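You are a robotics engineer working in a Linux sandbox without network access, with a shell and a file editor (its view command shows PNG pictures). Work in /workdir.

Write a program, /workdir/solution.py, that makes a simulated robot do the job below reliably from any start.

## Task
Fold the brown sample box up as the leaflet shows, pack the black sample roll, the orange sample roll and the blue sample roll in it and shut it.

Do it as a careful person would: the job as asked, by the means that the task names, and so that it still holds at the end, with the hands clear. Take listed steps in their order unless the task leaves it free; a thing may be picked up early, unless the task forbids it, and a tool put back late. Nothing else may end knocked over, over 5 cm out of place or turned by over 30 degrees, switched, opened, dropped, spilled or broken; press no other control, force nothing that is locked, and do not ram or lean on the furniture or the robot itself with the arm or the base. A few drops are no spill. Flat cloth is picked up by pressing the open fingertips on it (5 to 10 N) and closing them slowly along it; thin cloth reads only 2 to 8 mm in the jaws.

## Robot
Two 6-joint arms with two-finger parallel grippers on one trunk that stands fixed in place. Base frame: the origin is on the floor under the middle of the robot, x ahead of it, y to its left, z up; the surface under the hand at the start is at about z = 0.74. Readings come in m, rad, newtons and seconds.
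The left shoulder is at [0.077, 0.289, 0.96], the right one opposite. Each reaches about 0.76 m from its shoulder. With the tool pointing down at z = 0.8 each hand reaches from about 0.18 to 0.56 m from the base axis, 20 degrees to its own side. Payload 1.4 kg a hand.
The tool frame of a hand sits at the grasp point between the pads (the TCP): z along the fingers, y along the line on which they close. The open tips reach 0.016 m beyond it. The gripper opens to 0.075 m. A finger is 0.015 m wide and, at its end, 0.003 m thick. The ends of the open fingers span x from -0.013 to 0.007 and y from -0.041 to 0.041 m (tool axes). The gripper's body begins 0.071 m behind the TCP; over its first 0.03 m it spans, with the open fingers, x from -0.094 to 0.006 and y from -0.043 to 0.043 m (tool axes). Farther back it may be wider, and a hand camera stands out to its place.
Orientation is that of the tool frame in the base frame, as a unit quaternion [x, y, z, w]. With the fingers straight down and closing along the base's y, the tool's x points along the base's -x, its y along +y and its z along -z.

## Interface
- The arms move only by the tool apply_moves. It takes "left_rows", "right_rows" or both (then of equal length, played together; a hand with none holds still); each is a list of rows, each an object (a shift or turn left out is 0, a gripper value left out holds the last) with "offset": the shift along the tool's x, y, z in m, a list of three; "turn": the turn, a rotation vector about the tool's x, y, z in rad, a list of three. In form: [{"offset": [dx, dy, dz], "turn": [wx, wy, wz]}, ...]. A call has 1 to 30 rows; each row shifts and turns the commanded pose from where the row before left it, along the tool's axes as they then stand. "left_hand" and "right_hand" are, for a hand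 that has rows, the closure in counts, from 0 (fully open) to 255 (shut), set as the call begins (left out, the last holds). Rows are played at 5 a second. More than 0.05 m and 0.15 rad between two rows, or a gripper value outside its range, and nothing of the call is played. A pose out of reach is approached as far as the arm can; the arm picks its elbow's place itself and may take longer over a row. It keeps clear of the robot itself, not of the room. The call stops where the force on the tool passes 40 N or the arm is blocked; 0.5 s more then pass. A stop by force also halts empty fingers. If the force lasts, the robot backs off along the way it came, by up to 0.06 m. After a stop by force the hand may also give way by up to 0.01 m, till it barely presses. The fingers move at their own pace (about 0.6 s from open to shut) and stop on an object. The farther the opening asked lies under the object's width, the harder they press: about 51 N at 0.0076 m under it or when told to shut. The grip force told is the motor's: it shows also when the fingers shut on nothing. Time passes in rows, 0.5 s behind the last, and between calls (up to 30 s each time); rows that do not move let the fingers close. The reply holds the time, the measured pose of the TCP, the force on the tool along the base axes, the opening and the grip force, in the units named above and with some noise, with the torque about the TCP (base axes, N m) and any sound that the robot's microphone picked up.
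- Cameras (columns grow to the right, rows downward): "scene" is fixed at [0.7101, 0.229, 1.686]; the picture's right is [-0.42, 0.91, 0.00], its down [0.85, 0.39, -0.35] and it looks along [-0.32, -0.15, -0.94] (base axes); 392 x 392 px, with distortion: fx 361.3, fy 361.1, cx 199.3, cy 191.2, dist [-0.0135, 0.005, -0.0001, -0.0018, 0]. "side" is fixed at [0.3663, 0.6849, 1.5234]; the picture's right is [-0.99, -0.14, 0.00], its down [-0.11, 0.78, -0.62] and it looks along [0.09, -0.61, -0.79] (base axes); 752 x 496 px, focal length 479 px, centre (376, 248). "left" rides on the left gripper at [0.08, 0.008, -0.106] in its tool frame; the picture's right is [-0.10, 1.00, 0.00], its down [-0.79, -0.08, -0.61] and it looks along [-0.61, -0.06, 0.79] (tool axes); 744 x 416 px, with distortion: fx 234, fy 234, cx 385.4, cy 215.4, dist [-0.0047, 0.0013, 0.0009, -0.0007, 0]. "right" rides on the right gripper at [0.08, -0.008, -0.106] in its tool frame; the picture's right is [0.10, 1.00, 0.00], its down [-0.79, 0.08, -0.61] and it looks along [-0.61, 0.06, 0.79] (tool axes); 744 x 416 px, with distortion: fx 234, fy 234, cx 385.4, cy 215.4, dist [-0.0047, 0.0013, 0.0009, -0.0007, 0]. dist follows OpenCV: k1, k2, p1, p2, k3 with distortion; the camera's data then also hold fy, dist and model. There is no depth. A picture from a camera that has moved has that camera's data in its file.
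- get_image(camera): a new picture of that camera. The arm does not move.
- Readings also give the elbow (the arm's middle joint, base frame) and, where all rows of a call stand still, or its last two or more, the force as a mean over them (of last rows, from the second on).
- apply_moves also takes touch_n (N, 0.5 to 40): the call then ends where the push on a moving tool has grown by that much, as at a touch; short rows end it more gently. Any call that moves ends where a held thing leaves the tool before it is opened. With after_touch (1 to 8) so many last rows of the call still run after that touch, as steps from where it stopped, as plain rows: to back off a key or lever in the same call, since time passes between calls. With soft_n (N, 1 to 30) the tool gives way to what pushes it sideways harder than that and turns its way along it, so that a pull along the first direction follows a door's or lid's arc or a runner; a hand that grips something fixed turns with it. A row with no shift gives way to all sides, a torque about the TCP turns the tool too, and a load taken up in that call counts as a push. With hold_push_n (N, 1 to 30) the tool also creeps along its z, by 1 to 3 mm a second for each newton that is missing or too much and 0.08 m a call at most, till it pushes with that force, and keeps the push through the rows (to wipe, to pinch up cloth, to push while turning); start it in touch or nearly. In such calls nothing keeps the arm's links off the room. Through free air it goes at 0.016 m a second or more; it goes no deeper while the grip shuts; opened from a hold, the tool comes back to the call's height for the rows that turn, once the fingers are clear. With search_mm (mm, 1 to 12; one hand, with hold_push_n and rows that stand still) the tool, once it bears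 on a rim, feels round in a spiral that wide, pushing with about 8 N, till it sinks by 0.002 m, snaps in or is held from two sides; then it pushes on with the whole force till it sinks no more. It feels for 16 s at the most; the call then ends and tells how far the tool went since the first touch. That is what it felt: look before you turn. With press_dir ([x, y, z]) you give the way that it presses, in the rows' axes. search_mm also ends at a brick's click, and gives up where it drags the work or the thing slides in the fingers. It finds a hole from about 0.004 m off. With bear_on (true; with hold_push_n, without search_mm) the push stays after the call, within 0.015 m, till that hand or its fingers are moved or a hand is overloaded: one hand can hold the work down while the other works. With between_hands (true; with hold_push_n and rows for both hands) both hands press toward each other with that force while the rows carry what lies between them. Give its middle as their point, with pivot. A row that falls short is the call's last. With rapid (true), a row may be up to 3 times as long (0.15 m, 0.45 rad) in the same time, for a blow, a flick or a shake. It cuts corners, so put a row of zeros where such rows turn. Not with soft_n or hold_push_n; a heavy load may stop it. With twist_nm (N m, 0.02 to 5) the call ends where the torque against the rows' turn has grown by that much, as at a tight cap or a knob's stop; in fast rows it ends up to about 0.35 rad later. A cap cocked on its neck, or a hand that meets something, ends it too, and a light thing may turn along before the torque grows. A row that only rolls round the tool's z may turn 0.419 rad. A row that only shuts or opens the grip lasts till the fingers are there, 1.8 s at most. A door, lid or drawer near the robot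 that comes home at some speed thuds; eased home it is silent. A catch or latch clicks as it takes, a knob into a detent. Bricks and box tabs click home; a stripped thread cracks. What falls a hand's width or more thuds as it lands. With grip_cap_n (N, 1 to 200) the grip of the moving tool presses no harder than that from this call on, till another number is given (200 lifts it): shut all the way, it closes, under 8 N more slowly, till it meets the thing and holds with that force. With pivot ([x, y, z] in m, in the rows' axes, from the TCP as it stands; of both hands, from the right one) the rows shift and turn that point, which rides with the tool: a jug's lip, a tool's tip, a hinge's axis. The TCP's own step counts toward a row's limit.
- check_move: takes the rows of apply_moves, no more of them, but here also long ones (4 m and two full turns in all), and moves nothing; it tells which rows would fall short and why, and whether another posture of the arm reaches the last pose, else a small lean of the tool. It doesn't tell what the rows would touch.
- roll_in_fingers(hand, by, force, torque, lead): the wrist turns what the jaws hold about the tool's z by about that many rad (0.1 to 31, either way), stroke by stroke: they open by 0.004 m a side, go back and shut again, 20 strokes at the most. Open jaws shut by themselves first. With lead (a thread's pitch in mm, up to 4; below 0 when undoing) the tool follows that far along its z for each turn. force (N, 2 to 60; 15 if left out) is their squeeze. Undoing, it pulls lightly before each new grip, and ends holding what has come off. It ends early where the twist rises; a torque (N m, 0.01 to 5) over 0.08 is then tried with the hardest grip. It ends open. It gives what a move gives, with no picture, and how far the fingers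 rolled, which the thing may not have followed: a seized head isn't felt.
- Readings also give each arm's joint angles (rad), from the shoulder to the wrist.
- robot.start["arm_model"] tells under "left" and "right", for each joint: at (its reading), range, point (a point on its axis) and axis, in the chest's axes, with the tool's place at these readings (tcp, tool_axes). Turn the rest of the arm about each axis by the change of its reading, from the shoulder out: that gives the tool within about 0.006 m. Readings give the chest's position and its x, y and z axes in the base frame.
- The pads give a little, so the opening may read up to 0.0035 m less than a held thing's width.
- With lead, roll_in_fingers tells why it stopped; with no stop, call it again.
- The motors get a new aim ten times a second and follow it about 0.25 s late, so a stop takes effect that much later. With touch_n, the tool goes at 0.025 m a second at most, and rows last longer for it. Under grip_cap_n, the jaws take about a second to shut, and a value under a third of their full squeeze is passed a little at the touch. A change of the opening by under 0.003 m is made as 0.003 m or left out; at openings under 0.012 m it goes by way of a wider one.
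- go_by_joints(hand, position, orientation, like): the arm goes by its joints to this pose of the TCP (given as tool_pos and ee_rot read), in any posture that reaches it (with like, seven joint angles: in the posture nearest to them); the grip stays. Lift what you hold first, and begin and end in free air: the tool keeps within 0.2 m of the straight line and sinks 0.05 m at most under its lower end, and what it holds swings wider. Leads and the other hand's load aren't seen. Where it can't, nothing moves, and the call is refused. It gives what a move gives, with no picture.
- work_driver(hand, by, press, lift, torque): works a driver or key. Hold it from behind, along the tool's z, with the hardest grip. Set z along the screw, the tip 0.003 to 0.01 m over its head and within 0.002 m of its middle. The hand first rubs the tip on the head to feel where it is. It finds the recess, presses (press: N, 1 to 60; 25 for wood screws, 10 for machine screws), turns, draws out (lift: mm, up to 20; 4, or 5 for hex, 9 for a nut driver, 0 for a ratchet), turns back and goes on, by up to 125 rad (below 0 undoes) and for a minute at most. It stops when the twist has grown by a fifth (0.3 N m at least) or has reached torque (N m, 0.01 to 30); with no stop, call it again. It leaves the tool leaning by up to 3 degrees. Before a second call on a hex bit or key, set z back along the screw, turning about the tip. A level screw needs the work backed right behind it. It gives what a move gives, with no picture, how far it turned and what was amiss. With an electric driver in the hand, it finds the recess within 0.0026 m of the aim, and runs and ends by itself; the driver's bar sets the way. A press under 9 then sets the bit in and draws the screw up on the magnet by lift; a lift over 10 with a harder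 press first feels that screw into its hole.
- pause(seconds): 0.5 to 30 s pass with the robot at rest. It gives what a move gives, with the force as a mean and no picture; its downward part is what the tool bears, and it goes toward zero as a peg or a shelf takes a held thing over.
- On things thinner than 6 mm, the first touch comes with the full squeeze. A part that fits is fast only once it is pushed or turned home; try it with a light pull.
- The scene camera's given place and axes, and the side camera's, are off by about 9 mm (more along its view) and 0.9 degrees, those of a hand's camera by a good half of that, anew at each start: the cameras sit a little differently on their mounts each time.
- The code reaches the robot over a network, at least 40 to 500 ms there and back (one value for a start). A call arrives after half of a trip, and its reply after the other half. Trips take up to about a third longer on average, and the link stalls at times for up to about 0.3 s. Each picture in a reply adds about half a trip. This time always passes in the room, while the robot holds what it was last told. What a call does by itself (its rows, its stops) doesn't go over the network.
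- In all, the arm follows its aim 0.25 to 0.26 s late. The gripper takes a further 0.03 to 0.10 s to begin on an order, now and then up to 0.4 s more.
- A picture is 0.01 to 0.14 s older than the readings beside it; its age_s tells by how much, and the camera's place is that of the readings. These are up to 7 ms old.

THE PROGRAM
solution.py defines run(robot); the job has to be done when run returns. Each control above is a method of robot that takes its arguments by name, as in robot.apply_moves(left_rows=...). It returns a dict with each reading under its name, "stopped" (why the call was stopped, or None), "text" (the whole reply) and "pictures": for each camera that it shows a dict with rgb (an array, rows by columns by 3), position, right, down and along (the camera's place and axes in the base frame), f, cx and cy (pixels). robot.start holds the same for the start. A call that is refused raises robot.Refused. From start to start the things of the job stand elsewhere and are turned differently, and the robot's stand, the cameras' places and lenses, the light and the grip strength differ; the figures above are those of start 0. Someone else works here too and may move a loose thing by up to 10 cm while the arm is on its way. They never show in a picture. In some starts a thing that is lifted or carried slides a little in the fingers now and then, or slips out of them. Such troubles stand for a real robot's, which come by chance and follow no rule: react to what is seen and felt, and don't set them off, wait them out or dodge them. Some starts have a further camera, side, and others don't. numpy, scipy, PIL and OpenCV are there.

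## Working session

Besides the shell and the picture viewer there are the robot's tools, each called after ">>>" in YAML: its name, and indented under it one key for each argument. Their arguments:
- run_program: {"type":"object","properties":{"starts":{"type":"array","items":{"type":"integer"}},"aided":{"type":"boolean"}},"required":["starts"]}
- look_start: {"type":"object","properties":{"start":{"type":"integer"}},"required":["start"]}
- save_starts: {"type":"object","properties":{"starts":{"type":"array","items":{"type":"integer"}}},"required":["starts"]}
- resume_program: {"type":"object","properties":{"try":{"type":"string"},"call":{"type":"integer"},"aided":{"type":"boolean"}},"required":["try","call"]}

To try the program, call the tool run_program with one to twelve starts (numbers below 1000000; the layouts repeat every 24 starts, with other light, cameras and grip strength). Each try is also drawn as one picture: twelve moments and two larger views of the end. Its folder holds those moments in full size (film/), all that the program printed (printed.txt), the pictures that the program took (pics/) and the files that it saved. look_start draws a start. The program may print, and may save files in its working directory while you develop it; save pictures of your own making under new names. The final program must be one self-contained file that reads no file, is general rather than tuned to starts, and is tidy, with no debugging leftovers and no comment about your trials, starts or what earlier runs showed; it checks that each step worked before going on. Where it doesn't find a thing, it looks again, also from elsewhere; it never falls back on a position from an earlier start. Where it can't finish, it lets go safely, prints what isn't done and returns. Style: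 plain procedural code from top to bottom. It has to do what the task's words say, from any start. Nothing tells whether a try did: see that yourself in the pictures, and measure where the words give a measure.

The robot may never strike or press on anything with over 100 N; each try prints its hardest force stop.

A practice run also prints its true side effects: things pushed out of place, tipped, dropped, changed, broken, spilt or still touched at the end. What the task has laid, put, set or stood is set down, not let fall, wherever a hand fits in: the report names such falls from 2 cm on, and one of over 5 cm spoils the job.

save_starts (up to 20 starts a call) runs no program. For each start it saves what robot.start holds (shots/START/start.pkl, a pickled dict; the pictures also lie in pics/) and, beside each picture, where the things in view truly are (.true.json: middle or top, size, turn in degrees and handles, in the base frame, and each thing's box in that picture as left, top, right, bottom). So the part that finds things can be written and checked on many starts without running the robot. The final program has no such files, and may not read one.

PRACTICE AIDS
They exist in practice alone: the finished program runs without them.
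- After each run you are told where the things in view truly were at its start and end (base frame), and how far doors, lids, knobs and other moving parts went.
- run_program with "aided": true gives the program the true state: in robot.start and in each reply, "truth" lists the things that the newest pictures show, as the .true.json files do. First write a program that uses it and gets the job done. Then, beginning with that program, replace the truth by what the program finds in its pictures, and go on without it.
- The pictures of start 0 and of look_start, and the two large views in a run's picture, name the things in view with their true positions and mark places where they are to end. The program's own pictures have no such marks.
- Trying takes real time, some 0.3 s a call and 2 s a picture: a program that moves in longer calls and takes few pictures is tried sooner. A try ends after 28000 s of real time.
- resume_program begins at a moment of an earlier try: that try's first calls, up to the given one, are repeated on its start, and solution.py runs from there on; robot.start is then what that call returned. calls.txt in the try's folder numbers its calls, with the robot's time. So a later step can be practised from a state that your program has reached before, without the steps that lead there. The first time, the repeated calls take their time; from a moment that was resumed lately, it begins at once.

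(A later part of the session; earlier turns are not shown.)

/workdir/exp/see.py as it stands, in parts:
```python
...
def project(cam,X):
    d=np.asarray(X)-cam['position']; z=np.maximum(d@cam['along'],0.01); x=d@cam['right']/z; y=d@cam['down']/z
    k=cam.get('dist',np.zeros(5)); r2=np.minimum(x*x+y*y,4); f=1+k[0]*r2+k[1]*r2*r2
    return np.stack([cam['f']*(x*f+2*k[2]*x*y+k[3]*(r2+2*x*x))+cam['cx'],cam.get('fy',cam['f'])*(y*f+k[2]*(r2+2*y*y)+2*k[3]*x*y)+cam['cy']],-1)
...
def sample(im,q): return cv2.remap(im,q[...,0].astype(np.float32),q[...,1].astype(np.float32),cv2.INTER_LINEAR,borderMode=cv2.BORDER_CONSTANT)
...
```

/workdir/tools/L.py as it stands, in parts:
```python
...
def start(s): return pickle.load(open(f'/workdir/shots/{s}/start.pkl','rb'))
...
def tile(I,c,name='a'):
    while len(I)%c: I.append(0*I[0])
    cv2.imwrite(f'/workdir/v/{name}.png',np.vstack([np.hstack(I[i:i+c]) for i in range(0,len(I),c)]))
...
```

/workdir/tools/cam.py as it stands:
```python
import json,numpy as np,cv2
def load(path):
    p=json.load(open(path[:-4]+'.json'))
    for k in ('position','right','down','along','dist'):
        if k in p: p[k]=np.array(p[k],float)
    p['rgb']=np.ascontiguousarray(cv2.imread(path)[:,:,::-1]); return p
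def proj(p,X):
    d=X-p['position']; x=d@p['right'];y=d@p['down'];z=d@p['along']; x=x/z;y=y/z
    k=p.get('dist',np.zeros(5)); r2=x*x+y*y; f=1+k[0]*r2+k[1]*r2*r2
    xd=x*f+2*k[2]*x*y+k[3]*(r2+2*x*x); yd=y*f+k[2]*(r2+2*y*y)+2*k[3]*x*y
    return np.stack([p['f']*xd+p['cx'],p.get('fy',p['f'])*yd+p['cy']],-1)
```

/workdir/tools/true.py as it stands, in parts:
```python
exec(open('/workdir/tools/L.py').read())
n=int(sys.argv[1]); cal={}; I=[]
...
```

```bash
cd /workdir; cat exp/lib.py; cat exp/see.py; cat exp/hand.py; cat exp/e3.py
```

```text
import numpy as np, cv2, time
from scipy.spatial.transform import Rotation as Rot
np.set_printoptions(precision=4,suppress=True,linewidth=200)
T0=np.diag([-1.,1,-1]); Z0=0.74
def Rx(a): c,s=np.cos(a),np.sin(a); return np.array([[1,0,0],[0,c,-s],[0,s,c]])
def Ry(a): c,s=np.cos(a),np.sin(a); return np.array([[c,0,s],[0,1,0],[-s,0,c]])
def Rz(a): c,s=np.cos(a),np.sin(a); return np.array([[c,-s,0],[s,c,0],[0,0,1]])
rad=np.radians
def ori(yaw,pitch=0,roll=0):
    "yaw: where the camera looks; pitch>0: tip leads away from the camera; roll>0: tip leads to tool +y"
    return Rz(rad(yaw))@Rx(rad(roll))@Ry(-rad(pitch))@T0
G={'cmd':{},'r':None,'robot':None,'th':{}}
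SH={'left side':'LS','right side':'RS','left front ear':'LFE','right front ear':'RFE','left back ear':'LBE','right back ear':'RBE','front wall':'FW','wall top':'WT','inner wall':'IW','back wall':'BW','lid':'LID','lid flap':'FL','left lid wing':'LW','right lid wing':'RW'}
def note(r):
    if 'left_tool_pos' in r:
        G['r']=r
        import pickle
        with open('log.pkl','ab') as f: pickle.dump(({k:v for k,v in r.items() if k!='pictures'},dict(G['cmd'])),f)
    tr=r.get('truth')
    if tr:
        tr=tr['things'] if isinstance(tr,dict) else tr
        G['now']={t['name'].replace('brown sample box','').strip():t for t in tr}
        G['th'].update(G['now'])
    return r
def init(robot):
    G['robot']=robot; note(robot.start)
    for h in ('left','right'): G['cmd'][h]=meas(h)
def meas(h):
    r=G['r']; return np.array(r[h+'_tool_pos']),Rot.from_quat(r[h+'_ee_rot']).as_matrix()
def boxpose():
    th=G['th']; c=np.array(th['']['centre'][:2]); a=rad(th['']['yaw'])
    return np.r_[c,Z0],Rz(a)
def setbox(): G['B']=boxpose()
def tobase(p,R,tip):
    c,B=G['B']; R=B@R; return c+B@np.array(p,float)-R@np.array(tip,float),R
TIP=(0,0,0.016)
def W(p,R,tip=TIP): return tobase(p,R,tip)
def status(tag,hands=('left','right')):
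    r=G['r']; c,B=G['B']; s=f"{tag:10s} t{r['t']:.0f} "
    for h in hands:
        p,R=meas(h); e=B.T@(p-G['cmd'][h][0]); q=B.T@(p+R@np.array(TIP)-c)
        s+=f"{h[0].upper()}{np.round(q*1000).astype(int).tolist()} e{np.round(e*1000).astype(int).tolist()} F{np.round(B.T@r[h+'_contact_force']).astype(int).tolist()} "
    n=G.get('now',{})
    s+=' '.join(f"{SH[k]}{n[k]['now']:.0f}" for k in SH if k in n and abs(n[k]['now'])>0.6)
    if '' in n: s+=f" box{np.round(B.T@(np.array(n['']['centre'])-c)*1000).astype(int).tolist()},{n['']['yaw']:.0f},{n['']['tilt']}"
    if r['stopped']: s+=' STOP '+str(r['stopped'])[:90]
    for l in r['text'].split('\n'):
        if 'sound' in l or 'hear' in l: s+=' '+l
    print(s.replace(', ',','))
def go(h,pose):
    G['cmd'][h]=pose
    r=note(G['robot'].go_by_joints(hand=h,position=pose[0].tolist(),orientation=Rot.from_matrix(pose[1]).as_quat().tolist())); G['cmd'][h]=pose; return r
def move(left=None,right=None,step=0.03,ang=0.14,grip={},**kw):
    paths={h:(w if isinstance(w,list) else [w]) for h,w in (('left',left),('right',right)) if w is not None}
    n=max(len(w) for w in paths.values()); rows={h:[] for h in paths}
    for i in range(n):
        seg={h:(G['cmd'][h],w[min(i,len(w)-1)]) for h,w in paths.items()}
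        k=max(int(np.ceil(max(np.linalg.norm(b[0]-a[0])/step,Rot.from_matrix(a[1].T@b[1]).magnitude()/ang,1e-6))) for a,b in seg.values())
        for h,(a,b) in seg.items():
            w=Rot.from_matrix(a[1].T@b[1]).as_rotvec()/k; R=a[1]
            for j in range(k):
                rows[h].append({'offset':(R.T@(b[0]-a[0])/k).tolist(),'turn':w.tolist()}); R=R@Rot.from_rotvec(w).as_matrix()
            G['cmd'][h]=b
            q,mg,rc=ik(h,*b)
            if mg<0.02 or rc<0.002: raise RuntimeError(f'{h} limit {q.round(2)} {mg:.2f} {rc:.3f}')
    m=len(next(iter(rows.values())))
    for i in range(0,m,30):
        a={h+'_rows':rows[h][i:i+30] for h in rows}; a.update({h+'_hand':v for h,v in grip.items()})
        r=note(G['robot'].apply_moves(**a,**kw))
        ex=[l for l in r['text'].split('\n') if not l.startswith(('left_','right_','chest','t:','stopped')) and 'allow a turn' not in l and 'stops so far' not in l]
        if ex: print('   |',' / '.join(ex)[:300])
        if 'out of reach' in r['text']:
            for h in rows: G['cmd'][h]=meas(h)
        if r['stopped']:
            if 'as much as' not in r['stopped']: print('STOPPED',r['stopped'][:75])
            for h in rows: G['cmd'][h]=meas(h)
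            break
    return r
def grip(h,v,**kw): return note(G['robot'].apply_moves(**{h+'_rows':[{}],h+'_hand':v},**kw))
def pic(c): return note(G['robot'].get_image(camera=c))
def pause(s): return note(G['robot'].pause(seconds=s))
def extra(r): 
    print('   |',' / '.join(l for l in r['text'].split('\n') if not l.startswith(('left_','right_','chest','t:')))[:400])
def tipnow(h,tip=TIP):
    c,B=G['B']; p,R=meas(h); return B.T@(p+R@np.array(tip)-c)
def touch(h,d=(0,0,-0.03),n=3):
    p,R=G['cmd'][h]; return move(**{h:(p+G['B'][1]@np.array(d),R)},step=0.002,touch_n=n)

LO=np.array([-2.583,-1.536,0,0.035,-1.536,0.035,-2.059]);HI=np.array([3.019,2.059,0,3.054,1.536,3.107,2.059])
def ik(hand,p,R):
    s=1 if hand=='left' else -1
    W=np.asarray(p)+R@np.array([-0.044,0,-0.1663])-np.array([0.06,0.3*s,0.96])
    az=np.arctan2(W[1],W[0])
    M=Rz(-az)@R@T0
    a=np.arcsin(np.clip(-M[1,2],-1,1)); th=np.arctan2(M[0,2],M[2,2]); g=np.arctan2(M[1,0],M[1,1])
    r=np.hypot(W[0],W[1])-0.02+0.074*np.sin(th); z=W[2]+0.074*np.cos(th)
    d=np.hypot(r,z); L1=0.264; L2=np.hypot(0.245,0.06)
    c=(L1*L1+d*d-L2*L2)/(2*L1*d)
    q1=np.arctan2(r,z)-np.arccos(np.clip(c,-1,1))
    er,ez=r-L1*np.sin(q1),z-L1*np.cos(q1)
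    f=np.arctan2(-ez,er)+np.arctan2(0.06,0.245)
    q=np.array([-s*az,q1,0,f-q1+np.pi/2,th-f+np.pi/2,s*a+np.pi/2,s*g])
    m=np.delete(np.minimum(q-LO,HI-q),2).min()
    return q,m,L1+L2-d
def fk(hand,q):
    s=1 if hand=='left' else -1
    R=Rz(-s*q[0]); p=np.array([0.06,0.3*s,0.96])+R@[0.02,0,0]; pts=[p]
    R=R@Ry(q[1]); p=p+R@[0,0,0.264]; pts.append(p)
    R=R@Ry(q[3]-np.pi/2); p=p+R@[0.245,0,0.06]; pts.append(p)
    R=R@Ry(q[4]-np.pi/2); p=p+R@[0,0,-0.074]; pts.append(p)
    R=R@Rx(s*(q[5]-np.pi/2))@Rz(s*q[6])@T0
    return p+R@[0.044,0,0.1663],R,pts
def jac(hand,q):
    p,R,_=fk(hand,q); J=np.zeros((6,6))
    for c,j in enumerate((0,1,3,4,5,6)):
        d=np.array(q,float); d[j]+=1e-6; p2,R2,_=fk(hand,d)
        J[:3,c]=(p2-p)/1e-6; J[3:,c]=Rot.from_matrix(R2@R.T).as_rotvec()/1e-6
    return J

KJ=np.array([80,80,80,10,10,10.]); JI=[0,1,3,4,5,6]
def loaded(h,pose,F,at=TIP,M=(0,0,0)):
    "command that makes the tool, standing at pose, push with F (box axes) at tool point at"
    p,R=pose; B=G['B'][1]; F=B@np.array(F,float); q=ik(h,p,R)[0]; J=jac(h,q)
    d=J@((J.T@np.r_[F,np.cross(R@np.array(at),F)+B@np.array(M,float)])/KJ)
    return p+d[:3],Rot.from_rotvec(d[3:]).as_matrix()@R
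def force(h,at=TIP):
    "push of the tool from the joints' lag"
    q=ik(h,*meas(h))[0]; qc=ik(h,*G['cmd'][h])[0]
    w=np.linalg.solve(jac(h,q).T,KJ*(qc-q)[JI]); B=G['B'][1]
    return B.T@w[:3]
def ang(k):
    return [t['now'] for n,t in G['th'].items() if SH.get(n)==k][0]

# ---------------------------------------------------------------- model of the box
CARD=0.003
def mirrored(pts): return [(-u,v) for u,v in pts[::-1]]
def across(pts): return pts+mirrored(pts)
SIDE=[(.0815,-.0832),(.1198,-.0832),(.1198,.0832),(.0815,.0832)]
FEAR=[(.085,-.0832),(.085,-.1325),(.1085,-.1325),(.118,-.114),(.118,-.0832)]
BEAR=[(.118,.0832),(.118,.109),(.1085,.1285),(.085,.1285),(.085,.0832)]
WING=[(.077,.1295),(.085,.132),(.093,.138),(.1015,.1505),(.107,.164),(.107,.2697),(.077,.280)]
TAB=[(.029,-.169),(.029,-.172),(.061,-.172),(.061,-.169)]
# name: parent, point on the hinge, hinge axis, convex pieces
PANELS={'floor':(None,None,None,[across([(.0815,-.0866),(.0815,.0866)])]),
 'RS':('floor',(.0815,0),(0,-1),[SIDE]),'LS':('floor',(-.0815,0),(0,1),[mirrored(SIDE)]),
 'RFE':('RS',(0,-.0832),(-1,0),[FEAR]),'LFE':('LS',(0,-.0832),(-1,0),[mirrored(FEAR)]),
 'RBE':('RS',(0,.0832),(1,0),[BEAR]),'LBE':('LS',(0,.0832),(1,0),[mirrored(BEAR)]),
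 'FW':('floor',(0,-.0866),(-1,0),[across([(.083,-.1247),(.083,-.0866)])]),
 'WT':('FW',(0,-.1247),(-1,0),[across([(.080,-.1315),(.080,-.1247)])]),
 'IW':('WT',(0,-.1315),(-1,0),[across([(.076,-.169),(.079,-.1315)]),TAB,mirrored(TAB)]),
 'BW':('floor',(0,.0866),(1,0),[across([(.0815,.0866),(.0815,.1244)])]),
 'LID':('BW',(0,.1244),(1,0),[across([(.077,.1244),(.077,.2875)])]),
 'FL':('LID',(0,.2875),(1,0),[across([(.072,.2875),(.061,.3175)])]),
 'RW':('LID',(.077,0),(0,-1),[WING]),'LW':('LID',(-.077,0),(0,1),[mirrored(WING)])}
def frames(A):
    F={}
    for k,(par,pt,ax,_) in PANELS.items():
        if par is None: F[k]=(np.zeros(3),np.eye(3)); continue
        c=np.array([*pt,CARD/2]); R=(Rx(rad(A.get(k,0))*ax[0]) if ax[0] else Ry(rad(A.get(k,0))*ax[1])); p0,R0=F[par]
        F[k]=(p0+R0@(c-R@c),R0@R)
    return F
def at(A,k,p): o,R=frames(A)[k]; return o+np.asarray(p)@R.T
def rim_points():
    out={}
    for k,(_,_,_,pieces) in PANELS.items():
        P=[];D=[]
        for poly in pieces:
            poly=np.array(poly)
            for a,b in zip(poly,np.roll(poly,-1,0)):
                L=np.linalg.norm(b-a); n=int(L/0.005)
                for t in (np.arange(n)+.5)/max(n,1):
                    for z in (0,CARD): P.append([*(a+t*(b-a)),z]); D.append([*((b-a)/L),0])
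        out[k]=(np.array(P),np.array(D))
    return out
RIM=rim_points()
def project(cam,X):
    d=np.asarray(X)-cam['position']; z=np.maximum(d@cam['along'],0.01); x=d@cam['right']/z; y=d@cam['down']/z
    k=cam.get('dist',np.zeros(5)); r2=np.minimum(x*x+y*y,4); f=1+k[0]*r2+k[1]*r2*r2
    return np.stack([cam['f']*(x*f+2*k[2]*x*y+k[3]*(r2+2*x*x))+cam['cx'],cam.get('fy',cam['f'])*(y*f+k[2]*(r2+2*y*y)+2*k[3]*x*y)+cam['cy']],-1)
def ray(cam,px):
    K=np.array([[cam['f'],0,cam['cx']],[0,cam.get('fy',cam['f']),cam['cy']],[0,0,1.]])
    n=cv2.undistortPoints(np.array(px,float).reshape(-1,1,2),K,np.array(cam.get('dist',np.zeros(5)),float)).reshape(-1,2)
    return n[:,:1]*cam['right']+n[:,1:]*cam['down']+cam['along']
def fill(mask,cam,X,val=1,k=1):
    X=np.asarray(X); z=(X-cam['position'])@cam['along']-0.015
    if z.max()<=0: return
    if z.min()<0: X=np.array([a for a,s in zip(X,z) if s>0]+[a+(b-a)*s/(s-t) for a,s in zip(X,z) if s>0 for b,t in zip(X,z) if t<=0])
    q=(project(cam,X)+.5)*k-.5
    cv2.fillConvexPoly(mask,cv2.convexHull(np.clip(q*16,-3e5,3e5).astype(np.int32)),val,shift=4)
def silhouette(cam,box,A,k=1,names=PANELS):
    h,w=cam['rgb'].shape[:2]; m=np.zeros((h*k,w*k),np.uint8); F=frames(A)
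    for n in names:
        o,R=F[n]
        for poly in PANELS[n][3]: fill(m,cam,box[0]+(o+np.array([(u,v,z) for u,v in poly for z in (0,CARD)])@R.T)@box[1].T,1,k)
    return m
def sample(im,q): return cv2.remap(im,q[...,0].astype(np.float32),q[...,1].astype(np.float32),cv2.INTER_LINEAR,borderMode=cv2.BORDER_CONSTANT)
def colours(cam,white=(1,1,1)):
    im=cv2.GaussianBlur(cam['rgb'].astype(np.float32),(0,0),0.8)/np.float32(white)+2
    a=np.log(im[...,0]/im[...,1]); b=np.log(im[...,1]/im[...,2]); v=im.mean(2)
    card=np.clip((a-.03)/.08,0,1)*np.clip((b-.08)/.08,0,1)*np.clip((v-35)/15,0,1)*np.clip((.45-a)/.1,0,1)
    green=np.clip((-a-.05)/.08,0,1)*np.clip((b+.05)/.08,0,1)
    return card,green,im[...,0]-im[...,1]
def moved(box,A,free,x):
    return (box[0]+x[:3],Rot.from_rotvec(x[3:6]).as_matrix()@box[1]),{**A,**{k:A.get(k,0)+np.degrees(t) for k,t in zip(free,x[6:])}}
def fit(views,box,A,free={},sd=(.02,.02,.02,.08,.08,.1),reach=(40,25,14,8,5,4,3),dbg=None):
    "views: (camera, card, green, redness, hidden); free: hinge -> doubt in degrees"
    x=np.zeros(6+len(free)); prior=np.diag(1/np.r_[sd,rad(list(free.values()))])
    def points(x,sel):
        b,a=moved(box,A,free,x); F=frames(a)
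        return b[0]+np.vstack([F[k][0]+RIM[k][0]@F[k][1].T for k in PANELS])[sel]@b[1].T
    for L in reach:
        b,a=moved(box,A,free,x); F=frames(a); X=points(x,slice(None)); D=np.vstack([RIM[k][1]@F[k][1].T for k in PANELS])@b[1].T
        obs=[]; tried=0
        for cam,card,green,red,hidden in views:
            m=silhouette(cam,b,a,2).astype(np.float32); q=project(cam,X); t=project(cam,X+D*.001)-q; ln=np.linalg.norm(t,axis=1); n=t[:,::-1]*[1,-1]/(ln[:,None]+1e-9)
            s=sample(m,2*(q[:,None]+np.array([-2.5,-.9,.9,2.5])[:,None]*n[:,None])+.5)
            fwd=(s[:,0]>.9)&(s[:,1]>.9)&(s[:,2:].sum(1)<.3); bwd=(s[:,3]>.9)&(s[:,2]>.9)&(s[:,:2].sum(1)<.3); n[bwd]*=-1
            h,w=card.shape
            ok=(fwd|bwd)&((X-cam['position'])@cam['along']>.03)&(q>3).all(1)&(q<[w-4,h-4]).all(1)&(ln>.08)&(sample(hidden,q[:,None])[:,0]<.5)
            i=np.flatnonzero(ok); tried+=len(i)
            if not len(i): continue
            o=np.arange(-L-4,L+5); line=q[i,None]+o[:,None]*n[i,None]; free_=1-sample(hidden,line)
            c=sample(card,line)*free_; g=sample(green,line)*free_; r=sample(red,line)
            sc=(c[:,:-8]+c[:,1:-7]+c[:,2:-6])*(g[:,6:-2]+g[:,7:-1]+g[:,8:])/9; grad=r[:,3:-5]-r[:,5:-3]
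            val=np.where(sc>.3,grad*(1-.4*np.abs(o[4:-4])/L),0); j=val.argmax(1); k=np.arange(len(i)); good=val[k,j]>0
            gr=np.maximum(r[:,:-2]-r[:,2:],0)[k[:,None],j[:,None]+np.arange(1,6)]**2+1e-9
            d=o[j+4]+(gr*np.arange(-2,3)).sum(1)/gr.sum(1)
            i,d=i[good],d[good]; obs.append((cam,i,n[i],q[i]+d[:,None]*n[i],np.minimum(1,np.sqrt(ln[i]*5/4))))
        found=sum(len(o[1]) for o in obs)
        if found<12: return None
        def res(x):
            X=points(x,slice(None)); return np.concatenate([((project(cam,X[i])-e)*n).sum(1) for cam,i,n,e,_ in obs])
        w0=np.concatenate([o[4] for o in obs]); r=res(x); J=np.array([(res(x+d*1e-5)-r)/1e-5 for d in np.eye(len(x))]).T; dx=np.zeros(len(x))
        for c in (L,L/2,L/4,L/4):
            w=w0/np.sqrt(1+((r+J@dx)/c)**2)/(L/2)
            H=np.vstack([J*w[:,None],prior]); dx=np.linalg.lstsq(H,-np.r_[r*w,prior@x],rcond=None)[0]
        x=x+dx; r=r+J@dx
    b,a=moved(box,A,free,x)
    if dbg is not None: dbg+=obs
    return {'box':b,'A':a,'found':int((np.abs(r)<1.5).sum()),'tried':tried,'rms':float(np.sqrt(np.mean(np.minimum(r*r,4)))),'sd':np.sqrt(np.diag(np.linalg.inv(H.T@H)))}
# ---------------------------------------------------------------- the gripper in its own camera
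FINGER=[(.006,0,.016),(-.005,0,.016),(.006,.0025,.016),(-.005,.0025,.016),(.007,.008,-.014),(.008,.026,-.056),(.008,0,-.056),(-.052,0,-.032),(-.052,.012,-.032),(-.052,.026,-.056),(-.052,0,-.056)]
BODY=[(x,y,z) for x in (-.094,.008) for y in (-.045,.045) for z in (-.067,-.16)]
def gripper_mask(cam,pose,w,grow=3):
    m=np.zeros(cam['rgb'].shape[:2],np.uint8); p,R=pose
    for s in (1,-1): fill(m,cam,p+np.array([(x,s*(y+w/2),z) for x,y,z in FINGER])@R.T)
    fill(m,cam,p+np.array(BODY)@R.T)
    return cv2.dilate(m,np.ones((2*grow+1,)*2,np.uint8)) if grow else m
MOUNT={h:(np.array([.08,.008*s,-.106]),Rot.from_matrix(np.array([[-.1*s,1,0],[-.79,-.08*s,-.61],[-.609,-.06*s,.791]]).T).as_matrix()) for h,s in (('left',1),('right',-1))}
def toolof(h,cam):
    R=Rot.from_matrix(np.array([cam['right'],cam['down'],cam['along']]).T@MOUNT[h][1].T).as_matrix()
    return cam['position']-R@MOUNT[h][0],R
def find_tips(cam,pose,w):
    "shift of the fingers (tool axes) against where the camera's given place puts them, and the camera's white"
    p,R=pose; im=cam['rgb'].astype(np.float32)
    core=cv2.erode(gripper_mask(cam,pose,w,0),np.ones((25,25),np.uint8))>0; grey=np.median(im[core],0); white=grey/grey.mean()
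    im=cv2.GaussianBlur(im/white,(0,0),0.6); light=im.mean(2)+(im.max(2)-im.min(2)); logl=np.log(light+5)
    edge=[((.006,.00255+.181*t,.016-t),(0,.181,-1),(0,1,0)) for t in np.arange(.002,.026,.0015)]+[((x,0,.0159),(1,0,0),(0,-1,0)) for x in np.arange(-.0035,.0045,.001)]
    edge+=[((-.0045-t,0,.016-t),(1,0,1),(0,-1,0)) for t in np.arange(.002,.014,.0015)]+[((.006,y,.016),(0,1,0),(1,0,1)) for y in (.001,.0013,.0016)]
    X,D,O=[np.vstack([np.array([e[k] for e in edge])*[1,s,1]+(k==0)*np.array([0,s*w/2,0]) for s in (1,-1)]) for k in range(3)]
    to_px=lambda X:project(cam,p+X@R.T)
    q=to_px(X); n=(to_px(X+D*1e-3)-q)[:,::-1]*[1,-1]; n/=np.linalg.norm(n,axis=1)[:,None]; n*=np.sign(((to_px(X+O*1e-3)-q)*n).sum(1))[:,None]
    grid=np.stack(np.meshgrid(*[np.arange(-.015,.0151,.0012)]*3),-1).reshape(-1,1,3); q=to_px(X[::2]+grid)
    d=grid[np.clip(sample(logl,q+2*n[::2])-sample(logl,q-2*n[::2]),-.5,.5).mean(1).argmax(),0]
    for L in (4,2.5,2):
        q=to_px(X+d); o=np.arange(-L-1,L+1.01,.25); g=sample(light,q[:,None]+o[:,None]*n[:,None]); g=np.maximum(g[:,8:]-g[:,:-8],0)
        g=np.maximum(g-.6*g.max(1)[:,None],0)+1e-9; r=(g*o[4:-4]).sum(1)/g.sum(1)
        J=np.array([((to_px(X+d+e*1e-4)-q)*n).sum(1)/1e-4 for e in np.eye(3)]).T; step=np.zeros(3)
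        for _ in range(4): wt=1/np.sqrt(1+((r-J@step)/.4)**2); step=np.linalg.lstsq(J*wt[:,None],r*wt,rcond=None)[0]
        d=d+step
    return d,white,float(np.percentile(np.abs(r-J@step),80))

G['Bh']={}; G['cal']={}; G['A']={}
def ypr(R):
    M=R@T0; return np.degrees([np.arctan2(-M[0,1],M[1,1]),-np.arctan2(-M[2,0],M[2,2]),np.arcsin(M[2,1])])
def truthA(): return {SH[k]:t['now'] for k,t in G['th'].items() if k in SH}
def look(h,free={},say=True):
    cam=pic(h)['pictures'][h]; po=toolof(h,cam); w=op(h)
    if h not in G['cal']:
        c=find_tips(cam,po,w); print('tips',h,c[0]*1000,c[2])
        if c[2]<0.6: G['cal'][h]=c
    d,white=G['cal'][h][:2] if h in G['cal'] else c[:2]
    f=fit([(cam,*colours(cam,white),gripper_mask(cam,(po[0]+po[1]@d,po[1]),w).astype(np.float32))],boxpose(),truthA(),free)
    if f is None: print('no fit'); return
    G['Bh'][h]=f['box']
    if say: print('   see',h[0],'w%.1f'%(w*1000),*[(tipat(h,(0,s*w/2,.016))*1000).round(1) for s in (-1,1)],ypr(f['box'][1].T@po[1]).round(1),f['found'],f['tried'],{k:round(f['A'][k],1) for k in free})
    return f
def dtip(h): return G['cal'][h][0] if h in G['cal'] else np.zeros(3)
def tipat(h,tip=TIP):
    c,B=G['Bh'].get(h,G['B']); p,R=meas(h); return B.T@(p+R@(np.array(tip)+dtip(h))-c)
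def H(h,p,R,tip=TIP,F=None,at=None):
    c,B=G['Bh'].get(h,G['B']); R=B@R; pose=(c+B@np.array(p,float)-R@(np.array(tip,float)+dtip(h)),R)
    return pose if F is None else loaded(h,pose,F,tip if at is None else at)
def mv(h,w,**kw): return move(**{h:w},**kw)
def counts(w): return int(np.clip(round(255*(1-w/0.075)),0,255))
def hold(h,v,n=3,**kw): return move(**{h:[G['cmd'][h]]*n},grip={h:v},**kw)
def op(h): return G['r'][h+'_opening']
def calibrate(h,yaw=0):
    setbox(); go(h,W((0,0.0,0.08),ori(yaw,20 if h=='right' else 0))); look(h)
def run(robot):
    init(robot); setbox(); h='left'; P=24
    go('right',(np.array([0.3,-0.3,0.95]),T0)); calibrate(h,-90)
    for S,u0,pit,walk in ((20,.078,25,0),(16,.076,0,30),(22,.078,0,0),(26,.078,0,0),(30,.078,0,0),(22,.078,0,0)):
        setbox(); w=0.126-u0; hold(h,counts(w),2,grip_cap_n=200); xc=0.006 if pit>0 or walk else 0; tip=(xc,-w/2,0.016); r0=-3
        O=lambda r:ori(-90,pit,r)
        mv(h,H(h,(u0,0,0.03),O(r0),tip)); look(h,say=False)
        mv(h,H(h,(u0,0,0.008),O(r0),tip))
        mv(h,H(h,(u0,0,-0.001),O(r0),tip,(0,0,-P),(xc,-0.008,0.016)),step=0.005)
        hold(h,255,5,grip_cap_n=14); w0=w=op(h); look(h)
        tip=(xc,-w/2,0.016); p0=tipat(h,tip); p0[2]=0.003; out=[]
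        if walk:
            for pit in np.arange(5,walk+1,5): mv(h,H(h,p0,O(r0),tip,(0,0,-P),(xc,-0.008,0.016))); out.append(ang('RS'))
            look(h)
        mv(h,H(h,p0,O(r0+2),tip,(0,0,-P))); hold(h,255,3,grip_cap_n=S); w0=w=op(h)
        for A in np.arange(4,40,1.5):
            r=mv(h,H(h,p0,O(r0+A),tip,(0,0,-P))); w=op(h); out.append(ang('RS'))
            if w<w0-0.005 or ang('RS')>21 or r['stopped']: break
        hold(h,counts(w+0.02),2); p,R=meas(h); mv(h,(p+[0,0,0.04],R)); print(S,u0,pit,'w0',w0,out,'rest',ang('RS'))
```

View /workdir/start0/pics/000_side.png

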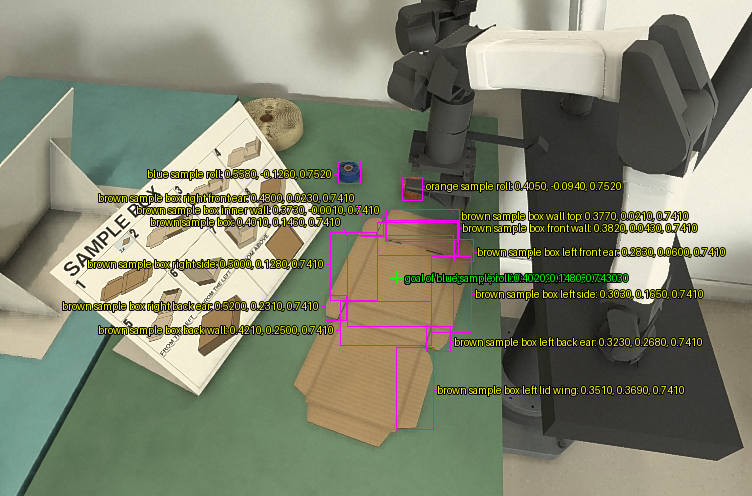

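```bash
cd /workdir; ls v runs/003_start3 runs/003_start3/pics runs/004_start3/pics runs/031_start16; cat tools/L.py tools/mont.py; cat shots/0/pics/000_scene.true.json | head -150
```

```text
runs/003_start3:
film
film.png
pics
printed.txt
solution.py

runs/003_start3/pics:
000_left.json
000_left.png
000_right.json
000_right.png
000_scene.json
000_scene.png
000_side.json
000_side.png

runs/004_start3/pics:
000_left.json
000_left.png
000_right.json
000_right.png
000_scene.json
000_scene.png
000_side.json
000_side.png
002_left.json
002_left.png
010_left.json
010_left.png
012_left.json
012_left.png

runs/031_start16:
calls.txt
film
film.png
log.pkl
pics
printed.txt
solution.py

v:
a.png
b.png
scenes0.png
scenes1.png
import sys,json,pickle,glob,os
sys.path.insert(0,'/workdir/tools')
exec(open('/workdir/exp/lib.py').read()); exec(open('/workdir/exp/see.py').read())
from cam import load
from kin import readlog
def start(s): return pickle.load(open(f'/workdir/shots/{s}/start.pkl','rb'))
def rpose(r,h): return np.array(r[h+'_tool_pos']),Rot.from_quat(r[h+'_ee_rot']).as_matrix()
POSES=json.load(open('/workdir/tools/poses.json'))
def truebox(s):
    x,y,a=POSES[str(s)] if isinstance(POSES,dict) else POSES[s]; return np.array([x,y,Z0]),Rz(a)
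def outline(im,m,col):
    k=im.shape[0]/m.shape[0]; m=cv2.resize(m.astype(np.float32),im.shape[1::-1])>.5
    cv2.drawContours(im,cv2.findContours(m.astype(np.uint8),cv2.RETR_LIST,cv2.CHAIN_APPROX_NONE)[0],-1,col,1)
def tile(I,c,name='a'):
    while len(I)%c: I.append(0*I[0])
    cv2.imwrite(f'/workdir/v/{name}.png',np.vstack([np.hstack(I[i:i+c]) for i in range(0,len(I),c)]))
def rundir(n): return sorted(glob.glob(f'/workdir/runs/{n:03d}_*'))[0]
def runpics(n,cams=('left','right')):
    "(name, hand, cam, reply, cmd, truth) for each hand picture of a run"
    d=rundir(n); log=readlog(d+'/log.pkl'); th={}; T=[]
    for r,c in log:
        tr=r.get('truth') or []; tr=tr['things'] if isinstance(tr,dict) else tr
        th={**th,**{t['name'].replace('brown sample box','').strip():t for t in tr}}; T.append(th)
    last=0
    for f in sorted(glob.glob(d+'/pics/*.png')):
        h=f[:-4].split('_')[-1]
        if h not in cams or '/000_' in f: continue
        cam=load(f); off=np.array([.08,.008 if h=='left' else -.008,-.106])
        e=[np.linalg.norm(rpose(r,h)[0]+rpose(r,h)[1]@off-cam['position'])+(0 if 'age' in r['text'] or 'icture' in r['text'] else .0003)+(1 if i<=last else 0)+i*1e-6 for i,(r,c) in enumerate(log)]
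        last=i=int(np.argmin(e)); yield f.split('/')[-1][:-4],h,cam,log[i][0],log[i][1],T[i]
def thbox(th): return np.r_[th['']['centre'][:2],Z0],Rz(rad(th['']['yaw']))
def thA(th): return {SH[k]:t['now'] for k,t in th.items() if k in SH}
def ypr(R):
    M=R@T0; return np.degrees([np.arctan2(-M[0,1],M[1,1]),-np.arctan2(-M[2,0],M[2,2]),np.arcsin(M[2,1])])
import cv2,glob,numpy as np,sys
# mont.py run [idx...] : montage of the program's pictures
d=sorted(glob.glob(f'/workdir/runs/{int(sys.argv[1]):03d}_*'))[0]
f=[x for x in sorted(glob.glob(d+'/pics/*.png')) if '/000_' not in x]
sc=1.0;cols=2;idx=[]
for a in sys.argv[2:]:
    if a.startswith('s'): sc=float(a[1:])
    elif a.startswith('c'): cols=int(a[1:])
    elif ':' in a: idx+=list(range(len(f)))[slice(*[int(t) if t else None for t in a.split(':')])]
    else: idx.append(int(a))
if idx: f=[f[i] for i in idx]
I=[]
for x in f:
    im=cv2.imread(x)
    if 'left' in x[-9:] or 'right' in x[-10:]: im=im[::-1,::-1]
    o=np.zeros((416,744,3),np.uint8); h,w=min(416,im.shape[0]),min(744,im.shape[1]); o[:h,:w]=im[-h:,:w]
    o=cv2.resize(o,None,fx=sc,fy=sc,interpolation=cv2.INTER_AREA if sc<1 else cv2.INTER_CUBIC)
    cv2.putText(o,x.split('/')[-1][:-4],(3,14),0,0.5,(0,0,255),2); I.append(o)
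while len(I)%cols: I.append(0*I[0])
cv2.imwrite('/workdir/v/a.png',np.vstack([np.hstack(I[i:i+cols]) for i in range(0,len(I),cols)]))
print(len(f))
{"time_s": 0.0, "things": [{"name": "brown sample box", "centre": [0.401, 0.146, 0.741], "size": [0.163, 0.173, 0.003], "yaw": -11.0, "tilt": 0, "foot_top_z": [0.74, 0.743], "box": [174, 170, 260, 252]}, {"name": "black sample roll", "centre": [0.392, -0.193, 0.752], "size": [0.052, 0.051, 0.025], "yaw": 142.0, "tilt": 0, "foot_top_z": [0.74, 0.765], "box": [100, 148, 120, 167]}, {"name": "brown sample box inside", "top": [0.402, 0.148, 0.743], "size": [0.136, 0.136], "yaw": -11.0}, {"name": "orange sample roll", "centre": [0.405, -0.094, 0.752], "size": [0.052, 0.051, 0.025], "yaw": 45.0, "tilt": 0, "foot_top_z": [0.74, 0.765], "box": [129, 164, 148, 185]}, {"name": "blue sample roll", "centre": [0.558, -0.126, 0.752], "size": [0.052, 0.051, 0.025], "yaw": 1.0, "tilt": 0, "foot_top_z": [0.74, 0.765], "box": [90, 207, 111, 228]}, {"name": "brown sample box left side", "centre": [0.303, 0.165, 0.741], "moves": "turns", "axis": [0.19, 0.98, 0.0], "pivot": [0.321, 0.162, 0.741], "now": 0.0, "shut_open": [90.0, 0.0], "box": [210, 163, 267, 204]}, {"name": "brown sample box left front ear", "centre": [0.283, 0.06, 0.741], "handles": [[0.287, 0.042, 0.741]], "moves": "turns", "axis": [-0.98, 0.19, 0.0], "pivot": [0.286, 0.084, 0.741], "now": 0.0, "shut_open": [90.0, 0.0], "box": [197, 158, 217, 170]}, {"name": "brown sample box front wall", "centre": [0.382, 0.043, 0.741], "moves": "turns", "axis": [-0.98, 0.19, 0.0], "pivot": [0.385, 0.061, 0.741], "now": -0.0, "shut_open": [90.0, 0.0], "box": [162, 163, 209, 215]}, {"name": "brown sample box wall top", "centre": [0.377, 0.021, 0.741], "moves": "turns", "axis": [-0.98, 0.19, 0.0],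 "pivot": [0.378, 0.024, 0.741], "now": 0.0, "shut_open": [90.0, 0.0], "box": [162, 163, 198, 205]}, {"name": "brown sample box inner wall", "centre": [0.373, -0.001, 0.741], "handles": [[0.371, -0.011, 0.741]], "moves": "turns", "axis": [-0.98, 0.19, 0.0], "pivot": [0.377, 0.017, 0.741], "now": 0.0, "shut_open": [90.0, 0.0], "box": [152, 157, 195, 205]}, {"name": "brown sample box left back ear", "centre": [0.323, 0.268, 0.741], "handles": [[0.333, 0.282, 0.741]], "moves": "turns", "axis": [0.98, -0.19, 0.0], "pivot": [0.318, 0.247, 0.741], "now": 0.0, "shut_open": [90.0, 0.0], "box": [260, 194, 278, 212]}, {"name": "brown sample box back wall", "centre": [0.421, 0.25, 0.741], "moves": "turns", "axis": [0.98, -0.19, 0.0], "pivot": [0.418, 0.231, 0.741], "now": -0.0, "shut_open": [90.0, 0.0], "box": [227, 205, 272, 261]}, {"name": "brown sample box right side", "centre": [0.5, 0.128, 0.741], "moves": "turns", "axis": [-0.19, -0.98, 0.0], "pivot": [0.482, 0.131, 0.741], "now": 0.0, "shut_open": [90.0, 0.0], "box": [167, 215, 226, 263]}, {"name": "brown sample box right front ear", "centre": [0.48, 0.023, 0.741], "handles": [[0.473, 0.006, 0.741]], "moves": "turns", "axis": [-0.98, 0.19, 0.0], "pivot": [0.485, 0.046, 0.741], "now": 0.0, "shut_open": [90.0, 0.0], "box": [155, 206, 174, 226]}, {"name": "brown sample box right back ear", "centre": [0.52, 0.231, 0.741], "handles": [[0.519, 0.247, 0.741]], "moves": "turns", "axis": [0.98, -0.19, 0.0], "pivot": [0.517, 0.209, 0.741], "now": 0.0, "shut_open": [90.0, 0.0], "box": [218, 252, 239, 270]}, {"name": "brown sample box left lid wing", "centre": [0.351, 0.369, 0.741], "handles": [[0.345, 0.378, 0.741]], "moves": "turns", "axis": [0.19, 0.98, 0.0], "pivot": [0.365, 0.364, 0.741], "now": 0.0, "shut_open": [90.0, 0.0], "box":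 [274, 212, 324, 246]}]}
```

```bash
cd /workdir; python tools/mont.py 4 s1.3 c1 1 2; cat runs/029_start14/solution.py | tail -40; cat runs/029_start14/printed.txt | tail -40
```

```text
2
    cam=pic(h)['pictures'][h]; po=toolof(h,cam); w=op(h)
    if h not in G['cal']:
        c=find_tips(cam,po,w); print('tips',h,c[0]*1000,c[2])
        if c[2]<0.6: G['cal'][h]=c
    d,white=G['cal'][h][:2] if h in G['cal'] else c[:2]
    f=fit([(cam,*colours(cam,white),gripper_mask(cam,(po[0]+po[1]@d,po[1]),w).astype(np.float32))],boxpose(),truthA(),free)
    if f is None: print('no fit'); return
    G['Bh'][h]=f['box']
    if say: print('   see',h[0],'w%.1f'%(w*1000),*[(tipat(h,(0,s*w/2,.016))*1000).round(1) for s in (-1,1)],ypr(f['box'][1].T@po[1]).round(1),f['found'],f['tried'],{k:round(f['A'][k],1) for k in free})
    return f
def dtip(h): return G['cal'][h][0] if h in G['cal'] else np.zeros(3)
def tipat(h,tip=TIP):
    c,B=G['Bh'].get(h,G['B']); p,R=meas(h); return B.T@(p+R@(np.array(tip)+dtip(h))-c)
def H(h,p,R,tip=TIP,F=None,at=None):
    c,B=G['Bh'].get(h,G['B']); R=B@R; pose=(c+B@np.array(p,float)-R@(np.array(tip,float)+dtip(h)),R)
    return pose if F is None else loaded(h,pose,F,tip if at is None else at)
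def mv(h,w,**kw): return move(**{h:w},**kw)
def counts(w): return int(np.clip(round(255*(1-w/0.075)),0,255))
def hold(h,v,n=3,**kw): return move(**{h:[G['cmd'][h]]*n},grip={h:v},**kw)
def op(h): return G['r'][h+'_opening']
def calibrate(h,yaw=0):
    setbox(); go(h,W((0,0.0,0.08),ori(yaw,20 if h=='right' else 0))); look(h)
def run(robot):
    init(robot); setbox(); h='left'
    go('right',(np.array([0.3,-0.3,0.95]),T0)); calibrate(h,-90)
    R=ori(-90,0,0); mv(h,H(h,(0,0.03,0.01),R)); mv(h,H(h,(0,0.03,0.0),R,F=(0,0,-14)),step=0.01)
    for k in range(6):
        c=np.array(G['th']['']['centre']); d=0.436-c[0]; a=G['th']['']['yaw']
        if abs(d)<0.003: break
        p,R=G['cmd'][h]; mv(h,(p+[np.clip(d,-0.04,0.04),0,0],Rz(-rad(a)*.7)@R),step=0.01)
    p,R=meas(h); mv(h,[(p,R),(p+[0,0,0.04],R)]); setbox(); print(G['th']['']['centre'],G['th']['']['yaw']); look(h)
    w=0.06; hold(h,counts(w),2); tip=(0,w/2,.016); r0=30; P=18
    mv(h,H(h,(-0.074,0.03,0.04),ori(-90,0,r0),tip)); look(h)
    mv(h,H(h,(-0.074,0.03,0.008),ori(-90,0,r0),tip)); mv(h,H(h,(-0.074,0.03,0.001),ori(-90,0,r0),tip,(0,0,-P)),step=0.005); look(h)
    hold(h,255,5,grip_cap_n=18); look(h); p0=tipat(h,(0,op(h)/2,.016)); p0[2]=0.002; Bh=G['Bh'][h]
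    for A in (30,22,15,8,0,-10,-20,-30,-40,-50):
        G['Bh'][h]=Bh; r=mv(h,[H(h,p0,ori(-90,0,A),(0,op(h)/2,.016),(0,0,-P))]*3,grip_cap_n=25); f=look(h,say=False); w=op(h)
        print('A%d w%.1f g%.1f LS%.1f'%(A,w*1000,r['left_grasp_force'],ang('LS')),'roll %.1f'%ypr(f['box'][1].T@meas(h)[1])[2],'inner',(tipat(h,(0,w/2,.016))*1000).round(1)[::2],'M',r['left_moment'],'F',r['left_contact_force'],G['th']['']['tilt'])
    r=hold(h,0,4); print('open',ang('LS'),r['left_moment'],r['left_contact_force'])
    p,R=meas(h); mv(h,(p+[0,0,0.06],R)); print(ang('LS')); look(h)
tips left [-2.2366  5.2376  3.9798] 0.26107405581439547
   see l w74.9 [-41.7   8.4  72.3] [33.2  8.4 69.9] [-89.9  -2.5  -2.2] 111 126 {}
[0.438, 0.063, 0.742] 0.0
   see l w74.9 [-41.2  16.2  29.4] [31.4  6.3 45. ] [-97.7   1.4  11.8] 51 113 {}
   see l w60.1 [-130.6   42.3    9.6] [-78.2  42.   39. ] [-90.2  -1.3  29.3] 65 122 {}
   see l w60.8 [-125.7   25.7  -32.2] [-74.1  24.4  -0.1] [-91.4  -3.7  31.9] 53 85 {}
   see l w38.6 [-100.5   26.9  -21.2] [-68.5  25.7   0.3] [-92.1  -3.8  33.9] 56 71 {}
A30 w36.3 g21.9 LS8.3 roll 31.3 inner [-69.6   0.9] M [-0.07, -0.75, 0.09] F [-3.9, -0.1, 22.5] 0
A22 w26.5 g16.8 LS31.2 roll 22.1 inner [-77.4   2.4] M [0.06, -0.56, 0.16] F [-3.0, -3.1, 23.2] 0
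A15 w2.7 g24.2 LS72.2 roll 16.3 inner [-75.1  -2.9] M [0.29, -0.51, 0.18] F [-3.1, 0.2, 17.9] 0
A8 w2.7 g24.0 LS80.6 roll 8.1 inner [-74.   -3.8] M [0.26, -0.39, 0.11] F [-2.6, -1.1, 18.7] 0
A0 w2.7 g24.4 LS88.5 roll 0.2 inner [-74.9  -4.7] M [0.35, -0.4, 0.09] F [-2.3, -0.5, 17.1] 0
A-10 w3.1 g26.0 LS97.4 roll -9.5 inner [-75.4  -4.3] M [0.1, -0.72, -0.04] F [-3.5, -0.1, 16.7] 0
A-20 w3.1 g24.3 LS105.5 roll -18.2 inner [-75.5  -3.4] M [0.16, -0.67, 0.11] F [-2.8, 0.7, 15.0] 0
A-30 w3.9 g22.4 LS111.5 roll -26.5 inner [-82.6   0.4] M [0.32, -0.73, 0.17] F [0.5, -0.5, 17.0] 0
STOPPED stopped in row 2 (left hand): the force on the tool passed its limit at 94 
A-40 w2.7 g23.3 LS113.8 roll -28.2 inner [-82.7   3.6] M [-0.23, -0.45, 0.29] F [2.9, -0.3, 2.3] 1
   | left hand out of reach, approached as far as the arm can: row 2 (row 2: joint 4 at its end (1 is at the shoulder); short by 0.023 m and 0.07 rad)
A-50 w2.7 g22.3 LS113.6 roll -25.1 inner [-79.1   4.9] M [-0.12, -1.18, 0.21] F [-11.1, 6.5, 15.1] 0
open 65.1 [-0.53, -1.67, 0.16] [-9.6, 4.7, 19.2]
   | left hand out of reach, approached as far as the arm can: row 6 (row 6: joint 4 at its end (1 is at the shoulder); short by 0.029 m and 0.052 rad)
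64.7
   see l w74.5 [-150.6   13.4  116.5] [-80.5  17.2  91.5] [-86.9   0.8 -19.6] 102 107 {}
```

View /workdir/v/a.png

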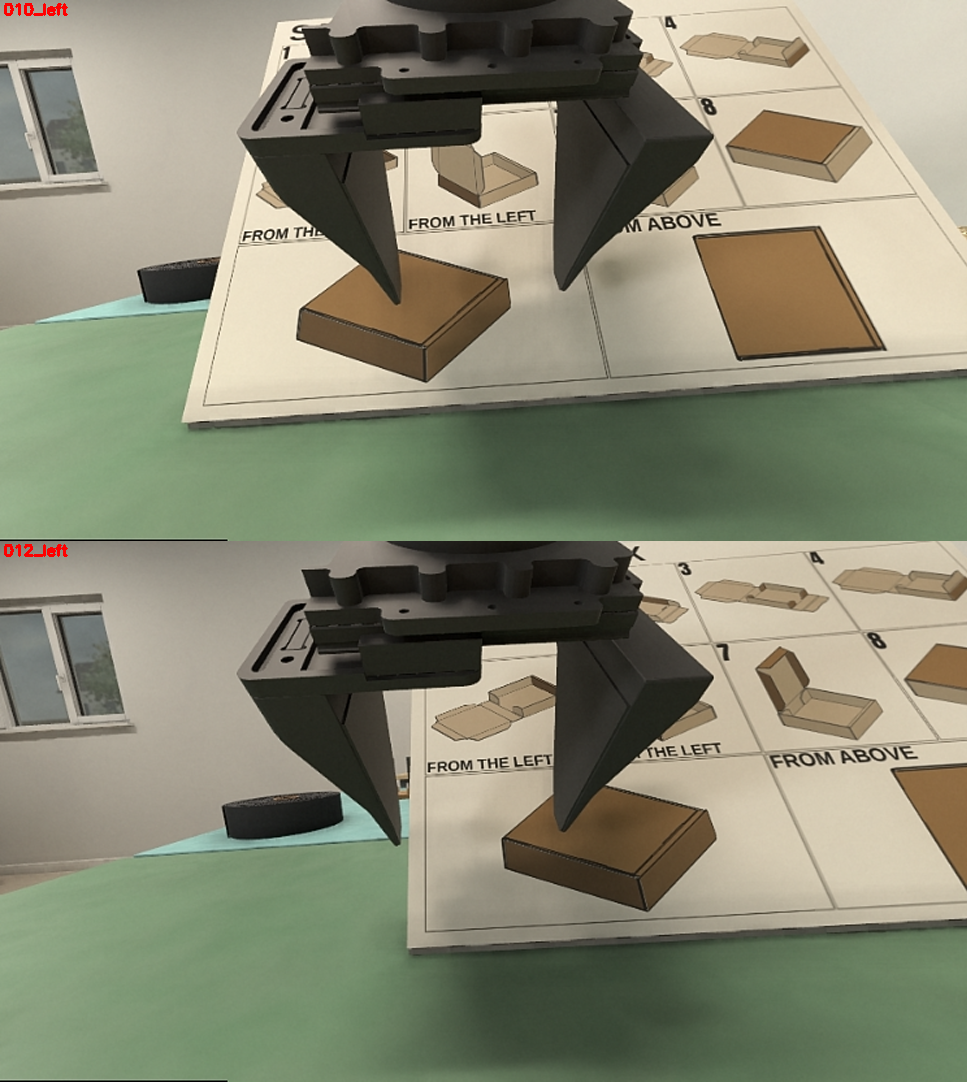

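```bash
cd /workdir; cat tools/cam.py; cat > tools/top.py <<'E'
exec(open('/workdir/tools/L.py').read())
I=[]
for s in range(24):
    cam=start(s)['pictures']['scene']
    xs=np.arange(0.9,0.0,-0.004); ys=np.arange(0.62,-0.5,-0.004); X=np.stack([*np.meshgrid(xs,ys,indexing='ij'),np.full((len(xs),len(ys)),Z0)],-1)
    q=project(cam,X); im=sample(cam['rgb'],q)[...,::-1].copy()
    P=lambda x,y:(int((0.62-y)/.004),int((0.9-x)/.004))
    for x in (.2,.4,.6): cv2.line(im,P(x,.62),P(x,.58),(0,0,255),1)
    for p in ((.4,0),(.06,.3),(.06,-.3)): cv2.circle(im,P(*p),2,(0,0,255),-1)
    cv2.putText(im,str(s),(3,14),0,.5,(0,0,255),2); I.append(im)
tile(I,6)
E
python tools/top.py
```

```text
import json,numpy as np,cv2
def load(path):
    p=json.load(open(path[:-4]+'.json'))
    for k in ('position','right','down','along','dist'):
        if k in p: p[k]=np.array(p[k],float)
    p['rgb']=np.ascontiguousarray(cv2.imread(path)[:,:,::-1]); return p
def proj(p,X):
    d=X-p['position']; x=d@p['right'];y=d@p['down'];z=d@p['along']; x=x/z;y=y/z
    k=p.get('dist',np.zeros(5)); r2=x*x+y*y; f=1+k[0]*r2+k[1]*r2*r2
    xd=x*f+2*k[2]*x*y+k[3]*(r2+2*x*x); yd=y*f+k[2]*(r2+2*y*y)+2*k[3]*x*y
    return np.stack([p['f']*xd+p['cx'],p.get('fy',p['f'])*yd+p['cy']],-1)
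```

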